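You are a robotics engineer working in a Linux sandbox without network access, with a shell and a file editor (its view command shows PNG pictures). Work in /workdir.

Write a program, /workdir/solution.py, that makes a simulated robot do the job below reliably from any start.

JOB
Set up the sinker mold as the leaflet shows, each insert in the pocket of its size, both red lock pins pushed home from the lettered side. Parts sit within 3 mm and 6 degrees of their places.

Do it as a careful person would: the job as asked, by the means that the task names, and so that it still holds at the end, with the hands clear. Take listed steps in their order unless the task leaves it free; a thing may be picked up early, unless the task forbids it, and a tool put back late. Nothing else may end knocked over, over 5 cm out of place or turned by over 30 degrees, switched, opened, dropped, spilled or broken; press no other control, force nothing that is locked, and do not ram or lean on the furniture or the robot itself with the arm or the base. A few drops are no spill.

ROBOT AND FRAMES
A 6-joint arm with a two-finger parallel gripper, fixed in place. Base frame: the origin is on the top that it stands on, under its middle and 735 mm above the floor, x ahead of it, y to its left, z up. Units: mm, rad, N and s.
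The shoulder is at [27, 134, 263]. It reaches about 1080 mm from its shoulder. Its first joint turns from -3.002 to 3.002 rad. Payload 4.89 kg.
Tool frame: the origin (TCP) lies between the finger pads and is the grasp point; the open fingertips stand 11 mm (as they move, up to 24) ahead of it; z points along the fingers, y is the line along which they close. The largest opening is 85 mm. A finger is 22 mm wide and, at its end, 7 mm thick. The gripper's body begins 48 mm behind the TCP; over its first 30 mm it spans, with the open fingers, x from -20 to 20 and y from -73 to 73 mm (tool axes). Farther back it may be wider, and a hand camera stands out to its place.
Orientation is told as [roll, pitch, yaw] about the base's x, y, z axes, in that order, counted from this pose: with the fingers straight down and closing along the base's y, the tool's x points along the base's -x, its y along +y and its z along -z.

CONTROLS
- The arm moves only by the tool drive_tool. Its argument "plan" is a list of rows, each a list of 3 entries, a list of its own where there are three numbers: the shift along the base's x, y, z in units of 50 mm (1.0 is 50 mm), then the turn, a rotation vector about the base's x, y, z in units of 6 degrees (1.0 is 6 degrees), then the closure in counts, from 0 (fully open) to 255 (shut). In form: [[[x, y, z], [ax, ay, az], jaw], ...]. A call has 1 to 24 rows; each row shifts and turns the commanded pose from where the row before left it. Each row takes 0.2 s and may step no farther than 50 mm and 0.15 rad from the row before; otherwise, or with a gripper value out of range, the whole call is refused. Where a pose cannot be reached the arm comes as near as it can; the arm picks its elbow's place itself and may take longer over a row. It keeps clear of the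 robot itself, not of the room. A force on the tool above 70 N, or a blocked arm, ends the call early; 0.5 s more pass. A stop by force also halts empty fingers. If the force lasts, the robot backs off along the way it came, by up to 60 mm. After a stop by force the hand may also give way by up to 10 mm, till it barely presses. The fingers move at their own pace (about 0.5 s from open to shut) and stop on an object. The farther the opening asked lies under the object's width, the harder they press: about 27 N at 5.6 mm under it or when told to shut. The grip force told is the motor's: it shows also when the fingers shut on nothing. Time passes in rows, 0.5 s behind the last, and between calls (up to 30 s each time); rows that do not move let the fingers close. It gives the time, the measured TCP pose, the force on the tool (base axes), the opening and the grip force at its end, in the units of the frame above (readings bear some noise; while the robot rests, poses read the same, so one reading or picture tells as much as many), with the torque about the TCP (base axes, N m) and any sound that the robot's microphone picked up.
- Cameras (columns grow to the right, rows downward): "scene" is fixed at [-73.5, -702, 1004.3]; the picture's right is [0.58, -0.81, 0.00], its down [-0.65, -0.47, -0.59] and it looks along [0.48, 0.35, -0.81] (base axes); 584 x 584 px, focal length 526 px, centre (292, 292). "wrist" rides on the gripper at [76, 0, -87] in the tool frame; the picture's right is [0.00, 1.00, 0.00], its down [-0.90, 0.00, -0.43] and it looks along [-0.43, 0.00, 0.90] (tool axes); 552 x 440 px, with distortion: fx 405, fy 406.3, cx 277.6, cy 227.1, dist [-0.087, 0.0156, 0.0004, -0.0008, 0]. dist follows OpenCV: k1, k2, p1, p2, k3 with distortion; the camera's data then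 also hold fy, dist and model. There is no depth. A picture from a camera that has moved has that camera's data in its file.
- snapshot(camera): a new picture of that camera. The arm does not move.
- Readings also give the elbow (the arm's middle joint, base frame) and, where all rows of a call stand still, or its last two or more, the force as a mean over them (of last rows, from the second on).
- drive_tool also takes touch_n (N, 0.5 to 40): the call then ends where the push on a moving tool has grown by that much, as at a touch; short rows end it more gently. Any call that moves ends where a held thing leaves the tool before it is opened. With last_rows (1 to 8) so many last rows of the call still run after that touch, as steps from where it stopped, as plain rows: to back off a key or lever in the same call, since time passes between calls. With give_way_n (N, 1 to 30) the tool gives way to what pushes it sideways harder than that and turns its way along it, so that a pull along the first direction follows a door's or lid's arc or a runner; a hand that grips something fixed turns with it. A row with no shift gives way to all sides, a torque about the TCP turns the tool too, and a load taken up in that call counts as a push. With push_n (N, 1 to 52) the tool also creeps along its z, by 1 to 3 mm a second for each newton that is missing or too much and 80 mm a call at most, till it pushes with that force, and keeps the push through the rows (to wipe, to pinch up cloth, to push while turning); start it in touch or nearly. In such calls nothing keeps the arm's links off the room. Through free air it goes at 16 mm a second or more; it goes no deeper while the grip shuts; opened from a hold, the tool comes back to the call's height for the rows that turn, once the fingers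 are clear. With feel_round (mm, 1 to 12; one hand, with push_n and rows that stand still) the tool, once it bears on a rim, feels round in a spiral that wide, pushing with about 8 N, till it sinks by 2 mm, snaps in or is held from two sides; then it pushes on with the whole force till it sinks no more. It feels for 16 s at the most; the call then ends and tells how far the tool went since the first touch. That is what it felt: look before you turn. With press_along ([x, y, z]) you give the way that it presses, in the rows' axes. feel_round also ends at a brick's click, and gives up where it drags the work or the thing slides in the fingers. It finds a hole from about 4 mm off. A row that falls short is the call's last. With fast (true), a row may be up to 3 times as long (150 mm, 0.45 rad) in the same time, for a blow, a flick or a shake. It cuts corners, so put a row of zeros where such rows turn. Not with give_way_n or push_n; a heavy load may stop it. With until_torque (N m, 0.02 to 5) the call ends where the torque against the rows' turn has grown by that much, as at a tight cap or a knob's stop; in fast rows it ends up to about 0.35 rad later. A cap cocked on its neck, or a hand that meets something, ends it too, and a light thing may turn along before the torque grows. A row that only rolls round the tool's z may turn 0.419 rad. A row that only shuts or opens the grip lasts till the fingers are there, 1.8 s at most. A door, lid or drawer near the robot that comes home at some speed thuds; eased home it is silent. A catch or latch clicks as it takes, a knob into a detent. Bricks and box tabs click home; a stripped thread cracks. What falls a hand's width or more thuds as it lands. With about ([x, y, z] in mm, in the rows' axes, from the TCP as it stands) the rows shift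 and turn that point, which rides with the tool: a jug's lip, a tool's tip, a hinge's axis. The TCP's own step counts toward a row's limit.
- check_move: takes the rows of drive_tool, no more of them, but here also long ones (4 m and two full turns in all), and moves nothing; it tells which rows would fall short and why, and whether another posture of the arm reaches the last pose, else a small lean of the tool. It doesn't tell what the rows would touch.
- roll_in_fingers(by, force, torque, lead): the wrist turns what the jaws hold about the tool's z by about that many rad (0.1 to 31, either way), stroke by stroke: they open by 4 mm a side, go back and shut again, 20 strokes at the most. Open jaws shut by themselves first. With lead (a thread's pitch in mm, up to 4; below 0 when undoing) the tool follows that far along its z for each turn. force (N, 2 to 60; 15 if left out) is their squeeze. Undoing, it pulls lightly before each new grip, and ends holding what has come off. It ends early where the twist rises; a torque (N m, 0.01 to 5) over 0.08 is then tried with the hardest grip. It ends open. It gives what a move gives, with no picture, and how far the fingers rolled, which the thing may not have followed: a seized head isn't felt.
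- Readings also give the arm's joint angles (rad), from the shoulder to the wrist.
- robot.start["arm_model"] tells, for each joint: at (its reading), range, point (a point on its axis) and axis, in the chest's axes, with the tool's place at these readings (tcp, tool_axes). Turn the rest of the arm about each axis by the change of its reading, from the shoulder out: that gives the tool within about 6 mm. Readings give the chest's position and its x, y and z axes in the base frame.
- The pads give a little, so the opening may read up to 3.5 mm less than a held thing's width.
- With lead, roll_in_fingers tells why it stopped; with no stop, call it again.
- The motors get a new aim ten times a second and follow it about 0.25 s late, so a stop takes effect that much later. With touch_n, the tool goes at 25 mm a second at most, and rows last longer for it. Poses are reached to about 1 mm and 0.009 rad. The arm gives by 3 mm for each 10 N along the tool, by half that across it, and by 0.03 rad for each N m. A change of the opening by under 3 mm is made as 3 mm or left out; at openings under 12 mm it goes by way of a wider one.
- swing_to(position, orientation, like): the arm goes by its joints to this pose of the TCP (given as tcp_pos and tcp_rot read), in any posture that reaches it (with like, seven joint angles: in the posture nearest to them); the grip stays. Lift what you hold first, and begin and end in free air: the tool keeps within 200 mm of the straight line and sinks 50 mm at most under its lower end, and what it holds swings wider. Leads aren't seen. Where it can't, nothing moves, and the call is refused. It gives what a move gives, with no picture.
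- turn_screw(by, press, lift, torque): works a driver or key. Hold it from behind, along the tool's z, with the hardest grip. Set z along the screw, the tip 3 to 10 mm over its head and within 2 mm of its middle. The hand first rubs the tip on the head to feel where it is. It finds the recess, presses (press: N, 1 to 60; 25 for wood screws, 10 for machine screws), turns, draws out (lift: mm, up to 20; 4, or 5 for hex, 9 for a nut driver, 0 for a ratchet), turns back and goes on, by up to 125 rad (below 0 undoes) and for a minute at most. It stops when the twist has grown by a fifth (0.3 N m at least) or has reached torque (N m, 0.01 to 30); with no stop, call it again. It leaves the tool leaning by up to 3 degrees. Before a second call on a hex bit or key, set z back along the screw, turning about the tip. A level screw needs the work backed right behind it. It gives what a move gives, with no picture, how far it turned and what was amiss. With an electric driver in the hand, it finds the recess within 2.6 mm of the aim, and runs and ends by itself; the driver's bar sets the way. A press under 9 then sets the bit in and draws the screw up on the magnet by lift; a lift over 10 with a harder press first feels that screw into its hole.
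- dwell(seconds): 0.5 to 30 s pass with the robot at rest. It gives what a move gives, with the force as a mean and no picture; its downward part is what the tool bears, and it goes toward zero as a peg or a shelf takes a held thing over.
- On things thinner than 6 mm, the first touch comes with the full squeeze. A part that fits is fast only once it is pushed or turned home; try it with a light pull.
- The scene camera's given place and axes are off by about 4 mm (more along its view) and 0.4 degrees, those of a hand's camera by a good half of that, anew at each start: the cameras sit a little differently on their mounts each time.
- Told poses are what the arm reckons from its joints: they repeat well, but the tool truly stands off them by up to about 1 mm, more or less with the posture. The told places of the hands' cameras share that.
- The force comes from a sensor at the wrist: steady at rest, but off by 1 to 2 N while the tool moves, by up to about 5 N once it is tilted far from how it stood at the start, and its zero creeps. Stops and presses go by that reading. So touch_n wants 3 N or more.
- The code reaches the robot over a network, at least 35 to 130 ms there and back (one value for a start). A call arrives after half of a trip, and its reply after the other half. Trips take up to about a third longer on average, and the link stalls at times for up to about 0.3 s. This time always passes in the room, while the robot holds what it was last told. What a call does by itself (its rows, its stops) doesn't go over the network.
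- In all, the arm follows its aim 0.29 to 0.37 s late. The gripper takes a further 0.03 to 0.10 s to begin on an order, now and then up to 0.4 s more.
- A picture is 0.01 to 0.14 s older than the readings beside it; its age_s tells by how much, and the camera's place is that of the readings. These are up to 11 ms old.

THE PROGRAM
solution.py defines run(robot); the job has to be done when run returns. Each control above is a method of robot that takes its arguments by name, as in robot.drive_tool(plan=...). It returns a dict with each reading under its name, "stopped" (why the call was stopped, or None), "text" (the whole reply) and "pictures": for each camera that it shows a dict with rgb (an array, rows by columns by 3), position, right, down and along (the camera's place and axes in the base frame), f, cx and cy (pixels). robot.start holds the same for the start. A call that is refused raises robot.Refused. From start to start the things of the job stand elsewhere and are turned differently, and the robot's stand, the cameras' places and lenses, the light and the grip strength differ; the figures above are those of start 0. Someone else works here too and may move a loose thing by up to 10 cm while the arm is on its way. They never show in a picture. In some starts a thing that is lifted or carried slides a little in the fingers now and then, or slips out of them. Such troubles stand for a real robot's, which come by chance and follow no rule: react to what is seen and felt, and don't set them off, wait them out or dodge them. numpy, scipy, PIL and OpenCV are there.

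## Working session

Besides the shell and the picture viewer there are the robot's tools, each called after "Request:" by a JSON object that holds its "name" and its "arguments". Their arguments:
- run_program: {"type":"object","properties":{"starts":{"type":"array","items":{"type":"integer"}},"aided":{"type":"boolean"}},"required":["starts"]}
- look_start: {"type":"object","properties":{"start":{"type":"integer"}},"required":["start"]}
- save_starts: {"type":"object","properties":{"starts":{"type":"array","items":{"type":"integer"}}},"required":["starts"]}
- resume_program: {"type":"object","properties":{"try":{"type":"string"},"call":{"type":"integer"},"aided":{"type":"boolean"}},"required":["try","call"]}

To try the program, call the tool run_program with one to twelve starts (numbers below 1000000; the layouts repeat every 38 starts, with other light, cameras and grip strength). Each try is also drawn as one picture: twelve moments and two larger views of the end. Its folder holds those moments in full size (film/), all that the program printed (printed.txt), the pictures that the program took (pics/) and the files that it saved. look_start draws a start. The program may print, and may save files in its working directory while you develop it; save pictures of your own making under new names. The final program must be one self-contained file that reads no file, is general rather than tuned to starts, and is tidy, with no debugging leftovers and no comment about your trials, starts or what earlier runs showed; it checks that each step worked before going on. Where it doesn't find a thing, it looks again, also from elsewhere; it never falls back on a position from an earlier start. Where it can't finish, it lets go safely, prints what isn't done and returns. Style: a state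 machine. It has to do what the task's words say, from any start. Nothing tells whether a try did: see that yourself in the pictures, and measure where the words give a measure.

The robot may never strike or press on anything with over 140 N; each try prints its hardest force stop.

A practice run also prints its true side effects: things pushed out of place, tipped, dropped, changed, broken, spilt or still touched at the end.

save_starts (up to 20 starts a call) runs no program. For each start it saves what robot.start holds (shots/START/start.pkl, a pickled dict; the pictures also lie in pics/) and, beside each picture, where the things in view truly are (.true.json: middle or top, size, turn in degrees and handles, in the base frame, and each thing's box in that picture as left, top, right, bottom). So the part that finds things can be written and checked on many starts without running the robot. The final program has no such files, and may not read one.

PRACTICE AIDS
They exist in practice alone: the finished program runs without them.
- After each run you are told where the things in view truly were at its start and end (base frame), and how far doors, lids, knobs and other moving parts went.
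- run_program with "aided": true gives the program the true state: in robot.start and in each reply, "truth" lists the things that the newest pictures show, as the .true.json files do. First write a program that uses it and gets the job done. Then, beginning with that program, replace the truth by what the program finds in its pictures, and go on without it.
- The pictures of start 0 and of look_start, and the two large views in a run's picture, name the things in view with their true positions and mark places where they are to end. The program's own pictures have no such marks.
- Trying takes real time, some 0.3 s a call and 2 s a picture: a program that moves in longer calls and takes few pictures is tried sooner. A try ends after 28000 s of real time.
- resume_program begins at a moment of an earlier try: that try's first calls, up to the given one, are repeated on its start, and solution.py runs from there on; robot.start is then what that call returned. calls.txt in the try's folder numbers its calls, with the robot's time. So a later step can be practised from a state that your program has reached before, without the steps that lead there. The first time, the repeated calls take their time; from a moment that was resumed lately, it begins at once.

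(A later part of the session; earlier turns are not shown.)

```bash
cd /workdir && grep -v "^\(tcp_\|ft_\|wrist_t\|finger_\|grasp_\|joint a\|elbow\)" runs/016_start1/printed.txt | cut -c1-190 | awk -F'#' '$1<520' | grep -v " -- \(choose_part\|next_step\|take\|enter\|align\|check_seat\|approach\)" | head -230
```

```text
0#0 -- find_board
0#1 -- measure_leaflet
5#3   leaflet leaflet [ 485.8 -121.9  132.3] tilt 0 yaw -0.7 1.00 T[ -3.2 -96.9  -0.7] t0 (0.79 227)
5#3 -- slide_leaflet
17#8 leaflet load [-2.1  0.4 -3. ] 2.80
21#11 -- measure_leaflet
26#13   leaflet leaflet [ 502.3 -121.6  132.2] tilt 0 yaw -1.0 1.00 T[ -2.7 -96.6  -0.8] t0 (0.84 218)
26#13 -- survey
38#21   block mold block [ 493.1 -346.7   26.3] tilt 0 yaw -0.2 0.74 T[ -1.9   0.3 -23.7] t0
48#27   block mold block [ 494.4 -346.8   26.3] tilt 0 yaw -0.2 1.00 T[ -0.6   0.2 -23.7] t0 (0.93 1811) [-0.53  0.98 -2.26  0.16  0.05 -0.11  0.05]
48#27   board board [ 493.7 -312.8    5.8] tilt 0 yaw 0.1 1.00 T[ -1.3  -0.8 -15.2] t0 (0.56 863)
48#27   stock sprue plate [ 484.  -227.1   27.8] tilt 0 yaw -0.1 0.87 T[-1.  -0.1 -0.2] t0
48#27   stock 1 oz insert [ 494.7 -433.1   29.4] tilt 0 yaw -5.8 0.87 T[-1.3 -0.1 -0.6] t0
48#27   stock 1/4 oz insert [ 312.7 -326.5   30.5] tilt 0 yaw -4.3 0.83 T[-1.3  0.5  0.5] t0
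48#27   stock 2 oz insert [ 184.6 -435.1   18. ] tilt 0 yaw -2.0 0.89 T[-1.4  0.9 -0. ] t0
48#27   stock 1/2 oz insert [ 351.4 -468.7   18. ] tilt 0 yaw -6.2 0.87 T[-1.6  0.3 -0. ] t0
48#27   stock lock pin [ 294.6 -234.5   27.8] tilt 90 yaw -1.2 0.68 T[-0.4  0.5  0.8] t0
48#27   stock lock pin [ 694.6 -234.3   26. ] tilt 90 yaw -0.5 0.64 T[-0.4  0.7 -1. ] t0
48#27   stock pouring cup [ 490.3 -173.2   27.1] tilt 0 yaw -0.0 0.77 T[-0.7 -0.2  0.1] t0
48#27   stock core pin [ 674.9 -325.8   43.9] tilt 0 yaw -4.3 0.89 T[-0.1  0.2 -1.1] t2
48#27   stock core pin [ 674.4 -386.    43.7] tilt 0 yaw -1.2 0.89 T[-0.6 -0.  -1.3] t2
48#27   stock pouring cup [ 737.  -330.1   21.1] tilt 90 yaw 19.0 0.79 T[ 246.  -157.1   -5.9] t0
48#27   stock pouring cup [482.  -37.7  11.1] tilt 90 yaw 31.0 0.63 T[ -9.  135.3 -15.9] t0
48#27   stock pouring cup [697.7 -32.6  11.1] tilt 90 yaw -34.4 0.44 T[206.7 140.4 -15.9] t0
48#27   stock core pin [1048.  -235.4    6.9] tilt 90 yaw 22.5 0.41 T[318.   90.6 -38.1] t2
48#27 target 1/4 oz insert
48#27 grip [ 312.72 -326.38   57.04] [-0.   -0.01 -1.  ] [ 0.97 -0.26  0.  ] 36 [-0.   -0.   44.52]
62#29   recognise 1/4 oz insert [ 313.7 -326.4   30.4] tilt 0 yaw -5.4 0.91 T[-0.3  0.6  0.4] t0 (0.91 140)
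67#32 held 19.60 [-0.32  0.    0.84] [0.42 0.15 1.13]
75#35   load 0.86 [0.08 0.54 1.04] [ 0.12 -0.12  0.  ] T[-1.   0.3 -0.2] t0
75#35 mold 0.85 319 [-0.14 -0.21  0.02] 0.04
75#35 base [ 0.   -0.02  0.01] -0.01 [ 494.24 -347.03   11.3 ]
84#38 push False 21.40 21.50 [0.35 0.17 0.87]
84#38 entered 1/4 oz insert 0.10 [-0.26 -0.03 -0.33]
86#41 seated? 1/4 oz insert 0.82 89 [ 0.2  -0.12 -0.84] 0.24
86#41 target 1/2 oz insert
86#41 grip [ 351.43 -468.77   44.29] [-0.  0. -1.] [-0.97  0.26  0.  ] 40 [ 0.    0.   44.32]
89#43   recognise 1/2 oz insert [ 352.2 -468.2   17.8] tilt 0 yaw 2.4 0.88 T[-0.8  0.8 -0.2] t0 (0.88 161)
95#46 held 24.00 [ 0.45  0.   -0.02] [-0.07  0.24  1.12]
97#48   load 0.92 [-0.4   0.61  0.45] [-0.01  0.03  0.  ] T[ 0.2  0.6 -0.5] t0
97#48 mold 0.87 366 [0.25 0.23 0.04] -0.07
97#48 base [ 0.02 -0.    0.02] 0.00 [ 494.5  -346.8    11.36]
106#51 push False 21.30 21.50 [ 0.11 -0.44  1.74]
106#51 entered 1/2 oz insert 0.20 [0.06 0.31 0.04]
108#54 seated? 1/2 oz insert 0.86 106 [ 0.09 -0.07 -0.1 ] 0.03
108#54 target 1 oz insert
108#54 grip [ 494.71 -433.11   55.47] [-0.  0. -1.] [-1. -0.  0.] 44 [-0.    0.   44.05]
110#56   recognise 1 oz insert [ 495.4 -432.6   29.1] tilt 0 yaw -0.5 0.90 T[-0.6  0.4 -0.9] t0 (0.90 182)
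116#59 held 27.60 [-0.26  0.    0.18] [-0.27  0.13  1.22]
118#61   load 0.90 [ 0.13  0.62 -0.19] [-0.02 -0.2  -0.  ] T[-0.6  0.4 -0.3] t0
118#61 mold 0.82 340 [-0.14  0.18  0.03] 0.14
118#61 base [-0.04  0.01  0.  ] -0.00 [ 494.32 -346.6    11.39]
127#64 push False 21.00 21.50 [-0.36  0.98  1.95]
127#64 entered 1 oz insert 0.50 [-0.21  0.15  0.11]
129#67 seated? 1 oz insert 0.84 122 [ 0.17 -0.1  -0.56] 0.39
129#67 target 2 oz insert
129#67 grip [ 184.57 -435.23   43.7 ] [ 0.    0.01 -1.  ] [-0.71  0.71  0.  ] 48 [ 0.   -0.   43.71]
133#69   recognise 2 oz insert [ 185.4 -435.2   17.9] tilt 0 yaw -3.2 0.88 T[-0.6  0.8 -0.1] t0 (0.88 203)
139#72 held 31.60 [ 0.15  0.   -0.  ] [0.18 0.46 1.18]
144#74   load 0.92 [-0.38  0.59  0.44] [ 0.06 -0.15 -0.  ] T[-0.6  0.8 -0.6] t0
144#74 mold 0.83 295 [ 0.04  0.17 -0.04] -0.11
144#74 base [ 0.01 -0.01 -0.01] 0.01 [ 494.36 -346.45   11.34]
152#77 push False 21.00 21.50 [-0.58 -0.5   0.11]
152#77 entered 2 oz insert 0.50 [ 0.31 -0.62  0.31]
155#80 seated? 2 oz insert 0.94 139 [-0.09  0.23 -0.  ] 0.42
155#80 target sprue plate
155#80 grip [ 465.98 -227.13   38.56] [-0.  0. -1.] [ 1. -0. -0.] 60 [18.   -0.   16.73]
157#82   recognise sprue plate [ 484.5 -226.7   28. ] tilt 0 yaw -0.2 0.97 T[-0.5  0.3 -0. ] t0 (0.97 356)
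163#85 held 44.00 [-0.14  0.    0.26] [-0.14 -0.05  0.91]
166#87   load 0.91 [ 0.4   0.61 -0.05] [ 0.02  0.06 -0.  ] T[-1.   0.5  0.2] t0
166#87 mold 0.80 252 [-0.05 -0.23 -0.04] 0.07
166#87 base [ 0.07 -0.01 -0.  ] -0.04 [ 494.37 -346.7    11.31]
174#90 push False 23.00 31.50 [ 0.61 -1.38 -0.36]
175#91 sideways [ 0.31 -0.78 -0.  ] [ 0.41  0.39 22.65]
178#92 push False 31.10 31.50 [-0.09  0.02 -0.16]
178#92 entered sprue plate 0.40 [ 0.32 -0.71  0.57]
181#95 seated? sprue plate 0.92 337 [0.26 0.34 0.78] 0.16
181#95 target lock pin
181#95 grip [ 294.1  -259.52   40.85] [ 0.  0. -1.] [0.02 1.   0.  ] 32 [54.    0.   13.14]
185#97   recognise lock pin [ 294.9 -233.2   27.7] tilt 90 yaw -1.0 0.69 T[-0.1  1.8  0.7] t0 (0.69 131)
191#100 held 16.00 [ 0.22 -0.   -0.22] [2.71 0.01 1.65]
194#102   load 0.61 [-11.86   0.02  12.44] [ 0.25 -8.47 -0.25] T[ -0.8   0.9 -12.6] t0
194#102 mold 0.88 438 [ 0.09 -0.37  0.19] 0.04
194#102 base [ 0.07 -0.22 -0.  ] 0.01 [ 494.53 -347.29   11.49]
203#105 push False 32.00 29.50 [ 0.19 -0.38 -0.24]
203#105 entered lock pin 1 -2.50 [-0.3   0.31 -2.14]
206#108 seated? lock pin 1 0.24 114 [ 0.17 -0.09  0.94] 7.63
214#111 mold 0.84 585 [-0.08  0.65  0.14] -0.04
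214#111 base [ 0.06 -0.45 -0.01] 0.08 [ 494.5  -347.08   11.62]
214#111 seated? lock pin 1 0.20 108 [-0.1  -0.98 -1.19] 6.28
214#111 -- search_part
221#114   stock lock pin [ 402.1 -435.9   19.9] tilt 90 yaw -0.2 0.56 T[-0.9  0.1 -0.1] t175
221#114 target lock pin
221#114 grip [ 402.22 -410.95   38.12] [ 0.  0. -1.] [-0. -1. -0.] 32 [54.    0.   18.14]
228#117   recognise lock pin [ 402.4 -436.3   19.8] tilt 90 yaw -0.0 0.52 T[-0.6 -0.3 -0.2] t175 (0.52 146)
233#120 held 16.00 [0.34 0.   0.1 ] [0.11 0.06 0.7 ]
241#123   load 0.70 [ 0.25  0.68 -0.54] [-0.    1.75  0.02] T[-0.8  0.9 -0.3] t175
241#123 mold 0.53 220 [0.05 1.55 0.05] 0.49
241#123 -- find_mold
249#126   mold mold block [ 494.5 -347.    26.6] tilt 0 yaw -0.2 0.00 T[ -0.5   0.  -23.4] t0
249#126 -- find_mold
258#129   mold mold block [ 495.5 -347.3   26.6] tilt 0 yaw -0.4 0.03 T[  0.5  -0.3 -23.4] t0
258#129 -- find_mold
260#131   mold mold block [ 494.9 -346.5   26.6] tilt 0 yaw -0.2 0.00 T[ -0.1   0.5 -23.4] t0
260#131 -- find_mold
262#133   mold mold block [ 494.3 -346.7   26.7] tilt 0 yaw -0.3 0.84 T[ -0.7   0.3 -23.3] t0
266#135   load 0.77 [-0.26  0.08 -0.24] [0.   0.66 0.04] T[-0.7  0.8  0.3] t174
266#135 mold 0.68 217 [0.1  0.89 0.03] 0.28
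266#135 base [ 0.06  0.24 -0.01] -0.11 [ 494.46 -345.56   11.7 ]
272#138 push False 6.60 29.50 [ 0.45  0.15 -0.93]
273#139 sideways [ 0.43 -0.   -0.88] [ 6.32  0.19 -0.58]
277#140 push False 29.40 29.50 [ 0.25 -1.45 -1.73]
277#140 entered lock pin 1 0.10 [0.1  0.05 0.42]
279#143 seated? lock pin 1 0.74 117 [ 0.44 -0.77  0.6 ] 4.21
279#143 target lock pin
279#143 grip [ 694.41 -259.36   39.1 ] [ 0.  0. -1.] [0.01 1.   0.  ] 32 [54.    0.   13.14]
282#145   recognise lock pin [ 694.7 -234.5   25.8] tilt 90 yaw -0.3 0.70 T[-0.3  0.5 -1.2] t0 (0.70 136)
288#148 held 15.60 [0.16 0.   0.26] [-0.2  -0.18  1.03]
291#150   load 0.55 [ -2.73   0.56 -12.3 ] [-0.   15.44 -0.27] T[-0.7 -1.7  3.7] t0
291#150 mold 0.49 231 [0.1  0.62 0.03] -0.58
291#150 -- find_mold
300#153   mold mold block [ 502.1 -350.1   26.7] tilt 0 yaw 2.1 0.08 T[  7.1  -3.1 -23.3] t0
300#153 -- find_mold
308#156   mold mold block [ 495.1 -347.    26.6] tilt 0 yaw -0.5 0.00 T[  0.1   0.  -23.4] t0
308#156 -- find_mold
310#158   mold mold block [ 494.9 -346.4   26.6] tilt 0 yaw -0.3 0.00 T[ -0.1   0.6 -23.4] t0
310#158 -- find_mold
312#160   mold mold block [ 494.1 -346.5   26.8] tilt 0 yaw -0.4 0.84 T[ -0.9   0.5 -23.2] t0
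316#162   load 0.57 [ 0.43 -0.04  0.74] [-0.03 -1.16 -0.1 ] T[-0.5  0.4  3.1] t15
316#162 mold 0.86 129 [ 0.48  1.13 -0.01] 0.20
316#162 base [-0.01 -0.3   0.01] -0.07 [ 494.53 -345.62   11.8 ]
322#165 push False 5.00 29.50 [ 0.26  0.43 -2.58]
324#166 sideways [ 0.31 -0.   -1.6 ] [ 4.13  0.52 -1.08]
327#167 push False 29.50 29.50 [ 0.86 -0.07 -2.78]
327#167 entered lock pin 2 0.00 [0.74 0.02 0.8 ]
330#170 seated? lock pin 2 0.80 109 [ 0.43 -0.64 -0.32] 3.84
330#170 target core pin
330#170 grip [ 675.03 -325.59   78.05] [-0.   -0.01 -1.  ] [-0.    1.   -0.01] 29.80 [-0.   -0.   63.18]
332#172   recognise core pin [ 675.  -325.7   44. ] tilt 0 yaw -1.7 0.85 T[-0.   0.3 -1. ] t2 (0.85 69)
338#175 held 14.00 [0.11 0.   0.1 ] [-0.5   0.19  0.88]
342#177   load 0.62 [-0.66  0.47 -0.16] [ 0.14 -0.72  0.  ] T[-1.3  0.2 -1.1] t2
342#177 mold 0.62 455 [-0.46 -0.13 -0.01] 0.28
342#177 base [-0.03 -0.09 -0.  ] -0.14 [ 494.04 -345.83   11.79]
352#180 push False 39.40 39.50 [-0.08 -0.22  0.2 ]
352#180 entered core pin 1 0.10 [ 0.36 -0.2  -0.64]
355#183 seated? core pin 1 0.99 68 [ 0.24 -0.33  0.33] 0.56
355#183 target core pin
355#183 grip [ 674.55 -385.82   77.91] [-0.   -0.01 -1.  ] [-0.97 -0.26  0.  ] 29.80 [-0.    0.   63.18]
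358#185   recognise core pin [ 674.7 -385.8   43.8] tilt 1 yaw -3.9 0.84 T[-0.3  0.2 -1.2] t2 (0.84 68)
363#188 held 14.00 [0.02 0.   0.01] [-0.16 -0.11  0.39]
367#190   load 0.69 [ 1.01  0.18 -0.08] [ 0.32  1.09 -0.  ] T[-0.5 -0.2 -0.6] t1
367#190 mold 0.67 508 [ 0.1  -0.19  0.15] -0.13
367#190 base [-0.01  0.09 -0.  ] 0.04 [ 494.13 -345.94   11.94]
377#194 push True 40.70 39.50 [-0.58  1.44  5.79]
377#194 entered core pin 2 -1.20 [ 0.06 -0.33 -1.12]
380#197 seated? core pin 2 0.96 68 [-0.21 -0.31 -0.54] 0.81
380#197 target core pin
380#197 -- inspect
395#203   recognise pouring cup [1042.7 -276.8   11.1] tilt 90 yaw -14.0 0.12 T[ 551.7 -103.8  -15.9] t0 (0.19 126)
395#203 -- search_part
404#206   stock pouring cup [ 928.6 -290.3   11.1] tilt 90 yaw -38.4 0.41 T[ 437.6 -117.3  -15.9] t0
427#215   stock core pin [ 726.8 -385.6   69. ] tilt 180 yaw 3.7 0.41 T[-2.2  1.4 24. ] t2
427#215 target core pin
427#215 -- inspect
437#219   recognise core pin [ 721.9 -395.5   16.9] tilt 90 yaw -49.6 0.35 T[ -7.1  -8.5 -28.1] t2 (0.68 38)
437#219 -- search_part
443#221   stock core pin [1509.  -326.6    6.9] tilt 90 yaw -78.7 0.62 T[779.   -0.6 -38.1] t2
443#221   stock core pin [1546.6 -847.1    6.9] tilt 90 yaw 74.3 0.41 T[ 817.6 -460.1  -38.1] t2
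443#221 target core pin
443#221 -- inspect
443#221 -- make_room
443#221 target core pin
443#221 -- inspect
443#221 -- make_room
443#221 -- search_part
448#223   stock core pin [ 943.8 -326.5    6.9] tilt 90 yaw -53.2 0.68 T[213.8  -0.5 -38.1] t2
448#223   stock core pin [ 911.9 -318.7    6.9] tilt 90 yaw -18.9 0.53 T[181.9   7.3 -38.1] t2
448#223 target core pin
448#223 -- inspect
458#227   recognise core pin [ 955.3 -300.8    6.8] tilt 90 yaw -43.8 0.11 T[225.3  25.2 -38.2] t2 (0.21 139)
458#227 target core pin
458#227 -- inspect
466#231   recognise core pin [ 922.2 -273.5    6.9] tilt 90 yaw -40.3 0.16 T[192.2  52.5 -38.1] t2 (0.14 137)
466#231 -- search_part
466#231 BLOCKED route:968 < go:1017 < look:1022 < look_at:1032 < search_part:1265 < run:1151 
466#231 -- back_off
468#232 -- search_part
468#232 BLOCKED route:968 < go:1017 < look:1022 < look_at:1032 < search_part:1265 < run:1151 
468#232 -- back_off
470#233 -- search_part
470#233 BLOCKED route:968 < go:1017 < look:1022 < look_at:1032 < search_part:1265 < run:1151 
470#233 -- back_off
471#234 -- search_part
471#234 BLOCKED route:968 < go:1017 < look:1022 < look_at:1032 < search_part:1265 < run:1151 
471#234 -- back_off
472#235 not arrived [ -0.74   0.69 -29.73  -0.    -0.     0.  ] clock: 472.4
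472#235 -- search_part
472#235 BLOCKED route:968 < go:1017 < look:1022 < look_at:1032 < search_part:1265 < run:1151 
472#235 -- back_off
474#236 not arrived [ -1.7   0.3 -19.7  -0.   -0.    0. ] clock: 473.6
474#236 -- search_part
474#236 BLOCKED route:968 < go:1017 < look:1022 < look_at:1032 < search_part:1265 < run:1151 
474#236 -- back_off
475#237 not arrived [ -1.4   0.6 -20.4  -0.   -0.    0. ] clock: 474.8
475#237 -- search_part
475#237 BLOCKED route:968 < go:1017 < look:1022 < look_at:1032 < search_part:1265 < run:1151 
475#237 -- back_off
475#237 -- give_up
475#237 -- measure_leaflet
475#237 BLOCKED route:968 < go:1017 < look:1022 < measure_leaflet:1186 < run:1151 
475#237 -- back_off
476#238 not arrived [ -1.2  -0.1 -19.9  -0.   -0.    0. ] clock: 476.0
476#238 -- give_up
476#238 -- measure_leaflet
476#238 BLOCKED route:968 < go:1017 < look:1022 < measure_leaflet:1186 < run:1151 
476#238 -- back_off
477#239 not arrived [ -1.2   1.  -20.9  -0.   -0.    0. ] clock: 477.1
477#239 -- give_up
477#239 -- measure_leaflet
477#239 BLOCKED route:968 < go:1017 < look:1022 < measure_leaflet:1186 < run:1151 
477#239 -- back_off
478#240 not arrived [ -1.7   -0.3  -20.2   -0.    -0.01   0.  ] clock: 478.2
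478#240 -- give_up
478#240 -- measure_leaflet
478#240 BLOCKED route:968 < go:1017 < look:1022 < measure_leaflet:1186 < run:1151 
478#240 -- back_off
479#241 not arrived [ -1.5   0.8 -20.6  -0.   -0.    0. ] clock: 479.4
479#241 -- give_up
479#241 -- measure_leaflet
479#241 BLOCKED route:968 < go:1017 < look:1022 < measure_leaflet:1186 < run:1151 
```

```bash
cd /workdir && cat > dev/log.sh <<'EOF'
#!/bin/bash
# usage: log.sh run from to
grep -v "^\(tcp_\|ft_\|wrist_t\|finger_\|grasp_\|joint a\|elbow\)" runs/$1/printed.txt | cut -c1-${W:-170} | awk -F'#' -v a=${2:-0} -v b=${3:-9999} '$1+0>=a && $1+0<=b' | grep -v " -- \(choose_part\|next_step\|take\|enter\|align\|check_seat\|approach\)"
EOF
chmod +x dev/log.sh; dev/log.sh 016_start18 0 330 | head -110
```

```text
0#0 -- find_board
0#1 -- measure_leaflet
5#3   leaflet leaflet [ 376.7 -114.3  132. ] tilt 0 yaw 0.8 1.00 T[  2.7 -97.3  -1. ] t0 (0.89 225)
5#3 -- slide_leaflet
18#8 leaflet load [ 0.3  1.2 -1.8] 2.80
22#11 -- measure_leaflet
28#13   leaflet leaflet [ 505.6 -111.1  131.7] tilt 0 yaw 0.8 1.00 T[  2.6 -97.1  -1.3] t0 (0.94 215)
28#13 -- survey
40#21   block mold block [ 344.  -347.9   27.1] tilt 0 yaw 0.0 0.88 T[ -1.   -0.9 -22.9] t0
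50#27   block mold block [ 345.3 -347.4   27.1] tilt 0 yaw 0.1 1.00 T[  0.3  -0.4 -22.9] t0 (0.90 1777) [ 0.07  0.74  0.75 -0.08  0.25  0.02  0.  ]
50#27   board board [ 345.6 -311.7    5.8] tilt 0 yaw -0.0 1.00 T[  0.6   0.3 -15.2] t0 (0.62 791)
50#27   stock sprue plate [ 335.1 -226.6   28.2] tilt 0 yaw 0.0 0.91 T[0.1 0.4 0.2] t0
50#27   stock 1/4 oz insert [ 204.9 -431.1   31. ] tilt 0 yaw -5.6 0.90 T[-0.1 -0.1  1. ] t0
50#27   stock 1 oz insert [ 112.1 -477.4   18.1] tilt 0 yaw -4.7 0.82 T[ 0.1 -0.4  0.1] t0
50#27   stock 2 oz insert [ 423.8 -485.5   15.9] tilt 90 yaw 0.6 0.82 T[ 0.8 -0.5 -0.1] t90
50#27   stock 1/2 oz insert [ 183.2 -138.9   12. ] tilt 90 yaw 2.4 0.81 
50#27   stock lock pin [ 145.1 -234.8   27.9] tilt 90 yaw -0.3 0.68 T[0.1 0.2 0.9] t0
50#27   stock lock pin [ 545.3 -233.7   24.9] tilt 90 yaw 1.0 0.61 T[ 0.3  1.3 -2.1] t0
50#27   stock core pin [ 526.1 -325.7   44.2] tilt 0 yaw 5.8 0.82 T[ 1.1  0.3 -0.8] t2
50#27   stock core pin [ 525.7 -385.9   44.2] tilt 0 yaw 0.5 0.80 T[ 0.7  0.1 -0.8] t2
50#27   stock pouring cup [  68.9 -287.2   28. ] tilt 0 yaw -3.9 0.64 T[-0.1 -0.2  1. ] t0
50#27   stock pouring cup [ 590.9 -329.5   25. ] tilt 180 yaw 1.9 0.77 T[521.9 -42.5  -2. ] t0
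50#27 target 1/4 oz insert
50#27 grip [ 205.03 -431.16   57.56] [-0.  0. -1.] [ 0.87 -0.5  -0.  ] 36 [ 0.   -0.   44.52]
62#29   recognise 1/4 oz insert [ 205.4 -431.4   30.9] tilt 0 yaw -3.7 0.91 T[ 0.4 -0.4  0.9] t0 (0.91 140)
68#32 held 19.20 [0.1  0.   0.19] [0.13 0.02 0.3 ]
75#35   load 0.88 [-0.58 -0.37  0.69] [-0.12 -0.21 -0.  ] T[ 0.5 -0.6  1. ] t0
75#35 mold 0.81 321 [0.11 0.19 0.04] -0.05
75#35 base [-0.01 -0.    0.01] 0.00 [ 345.44 -347.18   12.2 ]
84#38 push False 21.40 21.50 [-0.1   0.05  0.63]
84#38 entered 1/4 oz insert 0.10 [0.21 0.08 0.04]
86#41 seated? 1/4 oz insert 0.82 91 [-0.03  0.22  0.6 ] 0.18
86#41 target 1/2 oz insert
86#41 -- inspect
89#42 not arrived [ 13.46 -27.32  -0.91  -0.    -0.    -0.  ] clock: 88.7
out of reach, approached as far as the 
89#42 BLOCKED through:760 < go:1018 < look:1022 < look_at:1032 < inspect:1281 < run:1151 
89#42 -- back_off
90#43 target 1/2 oz insert
90#43 -- inspect
91#44 not arrived [ 11.73 -22.97  29.78   0.     0.    -0.  ] clock: 91.0
out of reach, approached as far as the arm
91#44 BLOCKED through:760 < go:1018 < look:1022 < look_at:1032 < inspect:1281 < run:1151 
91#44 -- back_off
92#45 not arrived [  0.    0.2 -27.9   0.    0.    0. ] clock: 91.9
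out of reach, approached as far as the a
92#45 target 1/2 oz insert
92#45 -- inspect
93#46 not arrived [ 11.7 -22.8  31.9   0.   -0.   -0. ] clock: 92.9
out of reach, approached as far as the a
93#46 BLOCKED through:760 < go:1018 < look:1022 < look_at:1032 < inspect:1281 < run:1151 
93#46 -- back_off
94#47 not arrived [  0.   0. -30.   0.   0.   0.] clock: 93.8
out of reach, approached as far as the a
94#47 target 1/2 oz insert
94#47 -- inspect
95#48 not arrived [ 11.7 -22.8  31.9   0.   -0.   -0. ] clock: 94.8
out of reach, approached as far as the 
95#48 BLOCKED through:760 < go:1018 < look:1022 < look_at:1032 < inspect:1281 < run:1151 
95#48 -- back_off
96#49 not arrived [  0.   0. -30.   0.   0.   0.] clock: 95.7
out of reach, approached as far as the a
96#49 target 1/2 oz insert
96#49 -- inspect
97#50 not arrived [ 11.7 -22.8  31.9   0.   -0.   -0. ] clock: 96.7
out of reach, approached as far as the a
97#50 BLOCKED through:760 < go:1018 < look:1022 < look_at:1032 < inspect:1281 < run:1151 
97#50 -- back_off
98#51 not arrived [  0.   0. -30.   0.   0.   0.] clock: 97.6
out of reach, approached as far as the a
98#51 target 1/2 oz insert
98#51 -- inspect
99#52 not arrived [ 11.7 -22.8  31.9   0.   -0.   -0. ] clock: 98.6
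out of reach, approached as far as the 
99#52 BLOCKED through:760 < go:1018 < look:1022 < look_at:1032 < inspect:1281 < run:1151 
99#52 -- back_off
100#53 not arrived [  0.   0. -30.   0.   0.   0.] clock: 99.5
out of reach, approached as far as the a
100#53 target 1/2 oz insert
100#53 -- inspect
100#54 not arrived [ 11.7 -22.8  31.9   0.   -0.   -0. ] clock: 100.5
out of reach, approached as far as the
100#54 BLOCKED through:760 < go:1018 < look:1022 < look_at:1032 < inspect:1281 < run:1151 
100#54 -- back_off
100#54 -- give_up
100#54 -- measure_leaflet
101#55 not arrived [-381.2   -94.   -305.2     0.      0.     -1.55] clock: 101.4
out of reach, approached as far as the 
101#55 BLOCKED through:760 < go:1018 < look:1022 < measure_leaflet:1186 < run:1151 
101#55 -- back_off
102#56 not arrived [  0.   0. -30.   0.   0.   0.] clock: 102.4
out of reach, approached as far as the 
102#56 -- give_up
102#56 -- measure_leaflet
103#57 not arrived [-381.2   -94.   -305.2     0.      0.     -1.55] clock: 103.4
out of reach, approached as far as the ar
103#57 BLOCKED through:760 < go:1018 < look:1022 < measure_leaflet:1186 < run:1151 
103#57 -- back_off
104#58 not arrived [  0.   0. -30.   0.   0.   0.] clock: 104.3
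out of reach, approached as far as the a
104#58 -- give_up
104#58 -- measure_leaflet
105#59 not arrived [-381.2   -94.   -305.2     0.      0.     -1.55] clock: 105.3
out of reach, approached as far as the
105#59 BLOCKED through:760 < go:1018 < look:1022 < measure_leaflet:1186 < run:1151 
105#59 -- back_off
106#60 not arrived [  0.   0. -30.   0.   0.   0.] clock: 106.2
out of reach, approached as far as the a
106#60 -- give_up
106#60 -- measure_leaflet
```

```bash
cd /workdir && dev/log.sh 016_start4 0 250 | head -90; echo; dev/log.sh 016_start23 100 230 | head -60
```

```text
0#0 -- find_board
0#1 -- measure_leaflet
4#3   leaflet leaflet [ 482.  -130.   132.1] tilt 0 yaw -0.7 1.00 T[ -3.  -94.   -0.9] t0 (0.82 215)
4#3 -- slide_leaflet
16#8 leaflet load [-0.4  0.5 -2.9] 2.90
20#11 -- measure_leaflet
26#13   leaflet leaflet [ 504.8 -129.5  132. ] tilt 0 yaw -0.9 1.00 T[ -3.2 -93.5  -1. ] t0 (0.86 220)
26#13 -- survey
37#21   block mold block [ 445.2 -345.5   26.4] tilt 0 yaw 0.0 0.57 T[  0.2   1.5 -23.6] t0
47#27   block mold block [ 444.9 -346.4   26.4] tilt 0 yaw -0.2 1.00 T[ -0.1   0.6 -23.6] t0 (0.91 1809) [-1.31 -0.39 -2.54  0.08  0.09  0.08 -0.04]
47#27   board board [ 444.4 -305.9    6. ] tilt 0 yaw -0.6 1.00 T[ -0.6   6.1 -15. ] t0 (0.32 829)
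47#27   stock sprue plate [ 434.8 -226.3   28.1] tilt 0 yaw 0.0 0.81 T[-0.2  0.7  0.1] t0
47#27   stock 2 oz insert [ 232.2 -426.2   29.8] tilt 0 yaw 5.6 0.83 T[-0.8  0.8 -0.2] t0
47#27   stock 1 oz insert [ 364.1 -405.6   29.9] tilt 0 yaw 4.6 0.80 T[-0.9  0.4 -0.1] t0
47#27   stock 1/4 oz insert [ 531.4 -287.7   30. ] tilt 0 yaw -12.6 0.78 T[-0.6  0.3  0. ] t0
47#27   stock 1/2 oz insert [ 396.  -151.7   12. ] tilt 90 yaw -2.6 0.55 T[-0.   1.3  0. ] t90
47#27   stock lock pin [ 244.9 -233.7   26.8] tilt 90 yaw -0.3 0.72 T[-0.1  1.3 -0.2] t0
47#27   stock lock pin [ 644.9 -233.9   27.2] tilt 90 yaw -0.9 0.67 T[-0.1  1.1  0.2] t0
47#27   stock core pin [ 625.  -325.1   44.9] tilt 0 yaw 1.2 0.91 T[ 0.   0.9 -0.1] t2
47#27   stock core pin [ 624.4 -385.1   44.7] tilt 0 yaw 2.3 0.83 T[-0.6  0.9 -0.3] t2
47#27   stock pouring cup [ 218.3 -172.4   27. ] tilt 0 yaw 1.7 0.66 T[0.3 0.6 0. ] t0
47#27   stock core pin [ 679.9 -325.5   44.9] tilt 0 yaw -3.2 0.77 T[-0.1  0.5 -0.1] t2
47#27   stock core pin [ 677.9 -386.9   44.8] tilt 0 yaw -0.6 0.68 T[-1.1  0.1 -0.2] t2
47#27   stock pouring cup [501.9 -53.2  11.1] tilt 90 yaw -35.4 0.47 T[283.9 119.8 -15.9] t0
47#27   stock pouring cup [ 913.4 -269.9   11.1] tilt 90 yaw 5.5 0.40 T[695.4 -96.9 -15.9] t0
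47#27   stock core pin [ 993.8 -253.8    6.9] tilt 90 yaw -25.8 0.45 T[313.8  72.2 -38.1] t2
47#27   stock core pin [ 984.  -212.2    6.9] tilt 90 yaw 36.8 0.42 T[304.  113.8 -38.1] t2
47#27 target 1/4 oz insert
47#27 grip [ 531.42 -287.7    56.53] [ 0.  0. -1.] [0.27 0.96 0.  ] 36 [ 0.    0.   44.52]
63#29   recognise 1/4 oz insert [ 531.8 -287.3   30. ] tilt 0 yaw -14.4 0.83 T[-0.2  0.7  0. ] t0 (0.83 140)
68#32 held 20.00 [-0.32  0.    0.48] [-0.11  0.18  0.56]
73#34   load 0.80 [-0.21  0.39  0.81] [0.07 0.02 0.  ] T[-0.2  0.4 -0.4] t0
73#34 mold 0.87 314 [-0.44 -0.29  0.09] -0.01
73#34 base [-0.01 -0.    0.02] 0.00 [ 444.52 -346.75   11.52]
81#37 push False 21.90 21.50 [-0.21 -0.46  0.66]
81#37 entered 1/4 oz insert -0.40 [ 0.42 -0.19 -0.22]
83#40 seated? 1/4 oz insert 0.79 91 [0.06 0.24 0.09] 1.63
83#40 target 1/2 oz insert
83#40 -- inspect
98#46   recognise 1/2 oz insert [ 395.9 -152.4   11.4] tilt 90 yaw -3.3 0.78 T[-0.1  0.6 -0.6] t90 (0.81 89)
98#46 grip [ 395.45 -161.     26.03] [ 0.04  0.71 -0.71] [-0.04 -0.71 -0.71] 40 [16.97  0.    3.71]
102#48   recognise 1/2 oz insert [ 395.8 -152.4   11.5] tilt 90 yaw -3.2 0.76 T[-0.2  0.6 -0.5] t90 (0.73 88)
109#50 held 23.70 [0.16 0.   0.07] [ 0.83 -0.82  1.78]
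109#50 -- set_down
116#53 set down [-0.05 -0.24 -0.6 ]
119#55 target 1/2 oz insert
119#55 -- inspect
127#59   recognise 1/2 oz insert [ 279.3 -377.1   23.2] tilt 90 yaw 17.5 0.90 T[ 0.3  0.9 -0.8] t90 (0.89 163)
127#59 grip [ 273.13 -383.13   37.77] [ 0.5   0.5  -0.71] [0.5  0.5  0.71] 40 [-16.97  -0.     3.71]
132#61   recognise 1/2 oz insert [ 279.1 -377.3   22.7] tilt 90 yaw 46.5 0.88 T[ 0.1  0.7 -1.3] t90 (0.82 119)
143#64 held 35.60 [0.22 0.   0.23] [ 0.11  1.02 -0.86]
143#64 -- set_down
149#67 set down [-0.2  -0.43 -1.66]
151#69 target 1/2 oz insert
151#69 -- inspect
156#73   recognise 1/2 oz insert [ 284.6 -382.1   23.2] tilt 90 yaw -45.5 0.88 T[-0.4  0.9 -0.8] t90 (0.89 163)
156#73 grip [ 278.43 -388.12   37.8 ] [ 0.51  0.5  -0.71] [0.5  0.49 0.71] 40 [-16.97   0.     3.71]
160#75   recognise 1/2 oz insert [ 284.6 -382.3   22.8] tilt 90 yaw -45.3 0.87 T[-0.4  0.7 -1.2] t90 (0.82 116)
172#78 held 36.00 [-0.54  0.    0.26] [-0.12  0.19  0.5 ]
172#78 -- set_down
177#81 set down [ 0.02  0.13 -1.57]
180#83 target 1/2 oz insert
180#83 -- inspect
185#87   recognise 1/2 oz insert [ 278.4 -338.    23.2] tilt 90 yaw 56.8 0.86 T[ 0.4  1.  -0.8] t90 (0.87 163)
185#87 grip [ 272.23 -344.09   37.77] [ 0.51  0.5  -0.71] [0.5  0.49 0.71] 40 [-16.97  -0.     3.71]
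189#89   recognise 1/2 oz insert [ 278.3 -338.3   22.6] tilt 90 yaw 49.3 0.86 T[ 0.3  0.7 -1.4] t90 (0.83 119)
199#92 held 35.60 [0.2  0.   0.03] [0.06 0.03 0.38]
199#92 -- set_down
204#95 set down [ 0.21 -0.35 -1.74]
207#97 target 1/2 oz insert
207#97 -- inspect
211#101   recognise 1/2 oz insert [ 284.7 -344.6   23. ] tilt 90 yaw -45.7 0.86 T[-0.3  0.4 -1. ] t90 (0.87 163)
211#101 grip [ 284.67 -344.57   37.77] [ 0.  0. -1.] [ 0.7  -0.72  0.  ] 52.00 [-0.   18.   14.79]
216#103   recognise 1/2 oz insert [ 284.6 -344.6   22.8] tilt 90 yaw -45.7 0.87 T[-0.4  0.4 -1.2] t90 (0.87 119)
224#106 held 35.60 [-0.08  0.   -0.1 ] [-0.09 -0.2   0.31]
224#106 -- set_down
228#109 set down [-0.31 -0.33 -1.11]
231#111 target 1/2 oz insert
231#111 -- inspect
240#116   recognise 1/2 oz insert [ 283.8 -344.2   22.8] tilt 90 yaw -45.5 0.86 T[-0.2  0.8 -1.2] t90 (0.85 163)
240#116 grip [ 283.77 -344.22   37.56] [ 0.  0. -1.] [ 0.7  -0.71  0.  ] 52.00 [-0.   18.   14.79]
246#118   recognise 1/2 oz insert [ 283.6 -344.2   22.8] tilt 90 yaw -45.6 0.86 T[-0.4  0.8 -1.2] t90 (0.84 116)
Not done (no headway in choose_part): 1/2 oz insert, 1 oz insert, 2 oz insert, sprue plate, lock pin 1, lock pin 2, core pin 1, core pin 2, core pin 3, core pin 4, pourin

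106#54   stock 1 oz insert [362.8 -35.8  14.1] tilt 90 yaw 5.1 0.69 T[-2.2  5.2 -4.9] t68
106#54 target 1 oz insert
106#54 -- inspect
115#58   recognise 1 oz insert [365.6 -41.   17.8] tilt 70 yaw -4.0 0.63 T[ 0.6 -0.  -1.2] t68 (0.75 184)
115#58 grip [365.88 -45.35  29.58] [-0.02  0.34 -0.94] [-0.05  0.94  0.34] 44 [-18.     0.    12.55]
118#60   recognise 1 oz insert [365.4 -41.   18.1] tilt 69 yaw -3.5 0.73 T[ 0.4 -0.  -0.9] t68 (0.75 184)
126#63 held 27.60 [ 0.08  0.   -0.01] [-0.21  0.09  2.75]
126#63 -- set_down
133#66 set down [-0.21 -0.26 -0.6 ]
136#68 target 1 oz insert
136#68 -- inspect
142#72   recognise 1 oz insert [ 325.9 -285.8   25.3] tilt 90 yaw 0.5 0.83 T[-0.1 -0.8 -0.7] t90 (0.85 184)
142#72 grip [ 325.84 -275.12   38.81] [ 0.   -0.5  -0.87] [-0.01  0.87 -0.5 ] 36 [-18.08   0.    26.05]
146#74   recognise 1 oz insert [ 325.9 -285.8   25. ] tilt 90 yaw 0.5 0.84 T[-0.1 -0.8 -1. ] t90 (0.85 183)
155#77 held 27.60 [ 0.02  0.   -0.13] [0.21 0.08 0.84]
155#77 -- set_down
159#80 set down [ 0.09  0.73 -1.05]
162#82 target 1 oz insert
162#82 -- inspect
169#86   recognise 1 oz insert [ 330.5 -285.1   25.1] tilt 90 yaw -118.7 0.83 T[ 0.5 -0.1 -0.9] t90 (0.84 184)
169#86 grip [ 330.46 -285.17   37.62] [-0.  0. -1.] [-0.01  1.    0.  ] 44 [-18.    -0.    12.55]
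173#88   recognise 1 oz insert [ 330.5 -285.1   24.7] tilt 90 yaw -138.4 0.85 T[ 0.5 -0.1 -1.3] t90 (0.86 183)
180#90 held 27.60 [-0.03  0.    0.66] [0.43 0.4  0.91]
180#90 -- set_down
184#93 set down [ 0.29 -0.27 -1.27]
187#95 target 1 oz insert
187#95 -- inspect
194#99   recognise 1 oz insert [ 330.9 -286.2   25.3] tilt 90 yaw 0.6 0.83 T[-0.1 -0.2 -0.7] t90 (0.84 184)
194#99 grip [ 330.88 -286.25   37.84] [-0.  0. -1.] [-0.01  1.    0.  ] 44 [-18.    -0.    12.55]
198#101   recognise 1 oz insert [ 330.8 -286.    24.9] tilt 90 yaw 0.5 0.82 T[-0.2 -0.  -1.1] t90 (0.85 183)
205#104 held 27.60 [0.09 0.   0.19] [-0.15  0.17  0.78]
205#104 -- set_down
210#107 set down [ 0.29  0.1  -1.08]
213#109 target 1 oz insert
213#109 -- inspect
220#113   recognise 1 oz insert [ 330.6 -285.6   25.3] tilt 90 yaw 0.5 0.79 T[ 0.6 -0.6 -0.7] t90 (0.83 184)
220#113 grip [ 330.55 -285.64   37.88] [-0.  0. -1.] [-0.01  1.    0.  ] 44 [-18.    -0.    12.55]
224#115   recognise 1 oz insert [ 330.6 -285.6   25.1] tilt 90 yaw 0.5 0.81 T[ 0.6 -0.6 -0.9] t90 (0.84 183)
230#117 held 27.60 [-0.39 -0.    0.65] [0.21 0.12 0.28]
230#117 -- set_down
```

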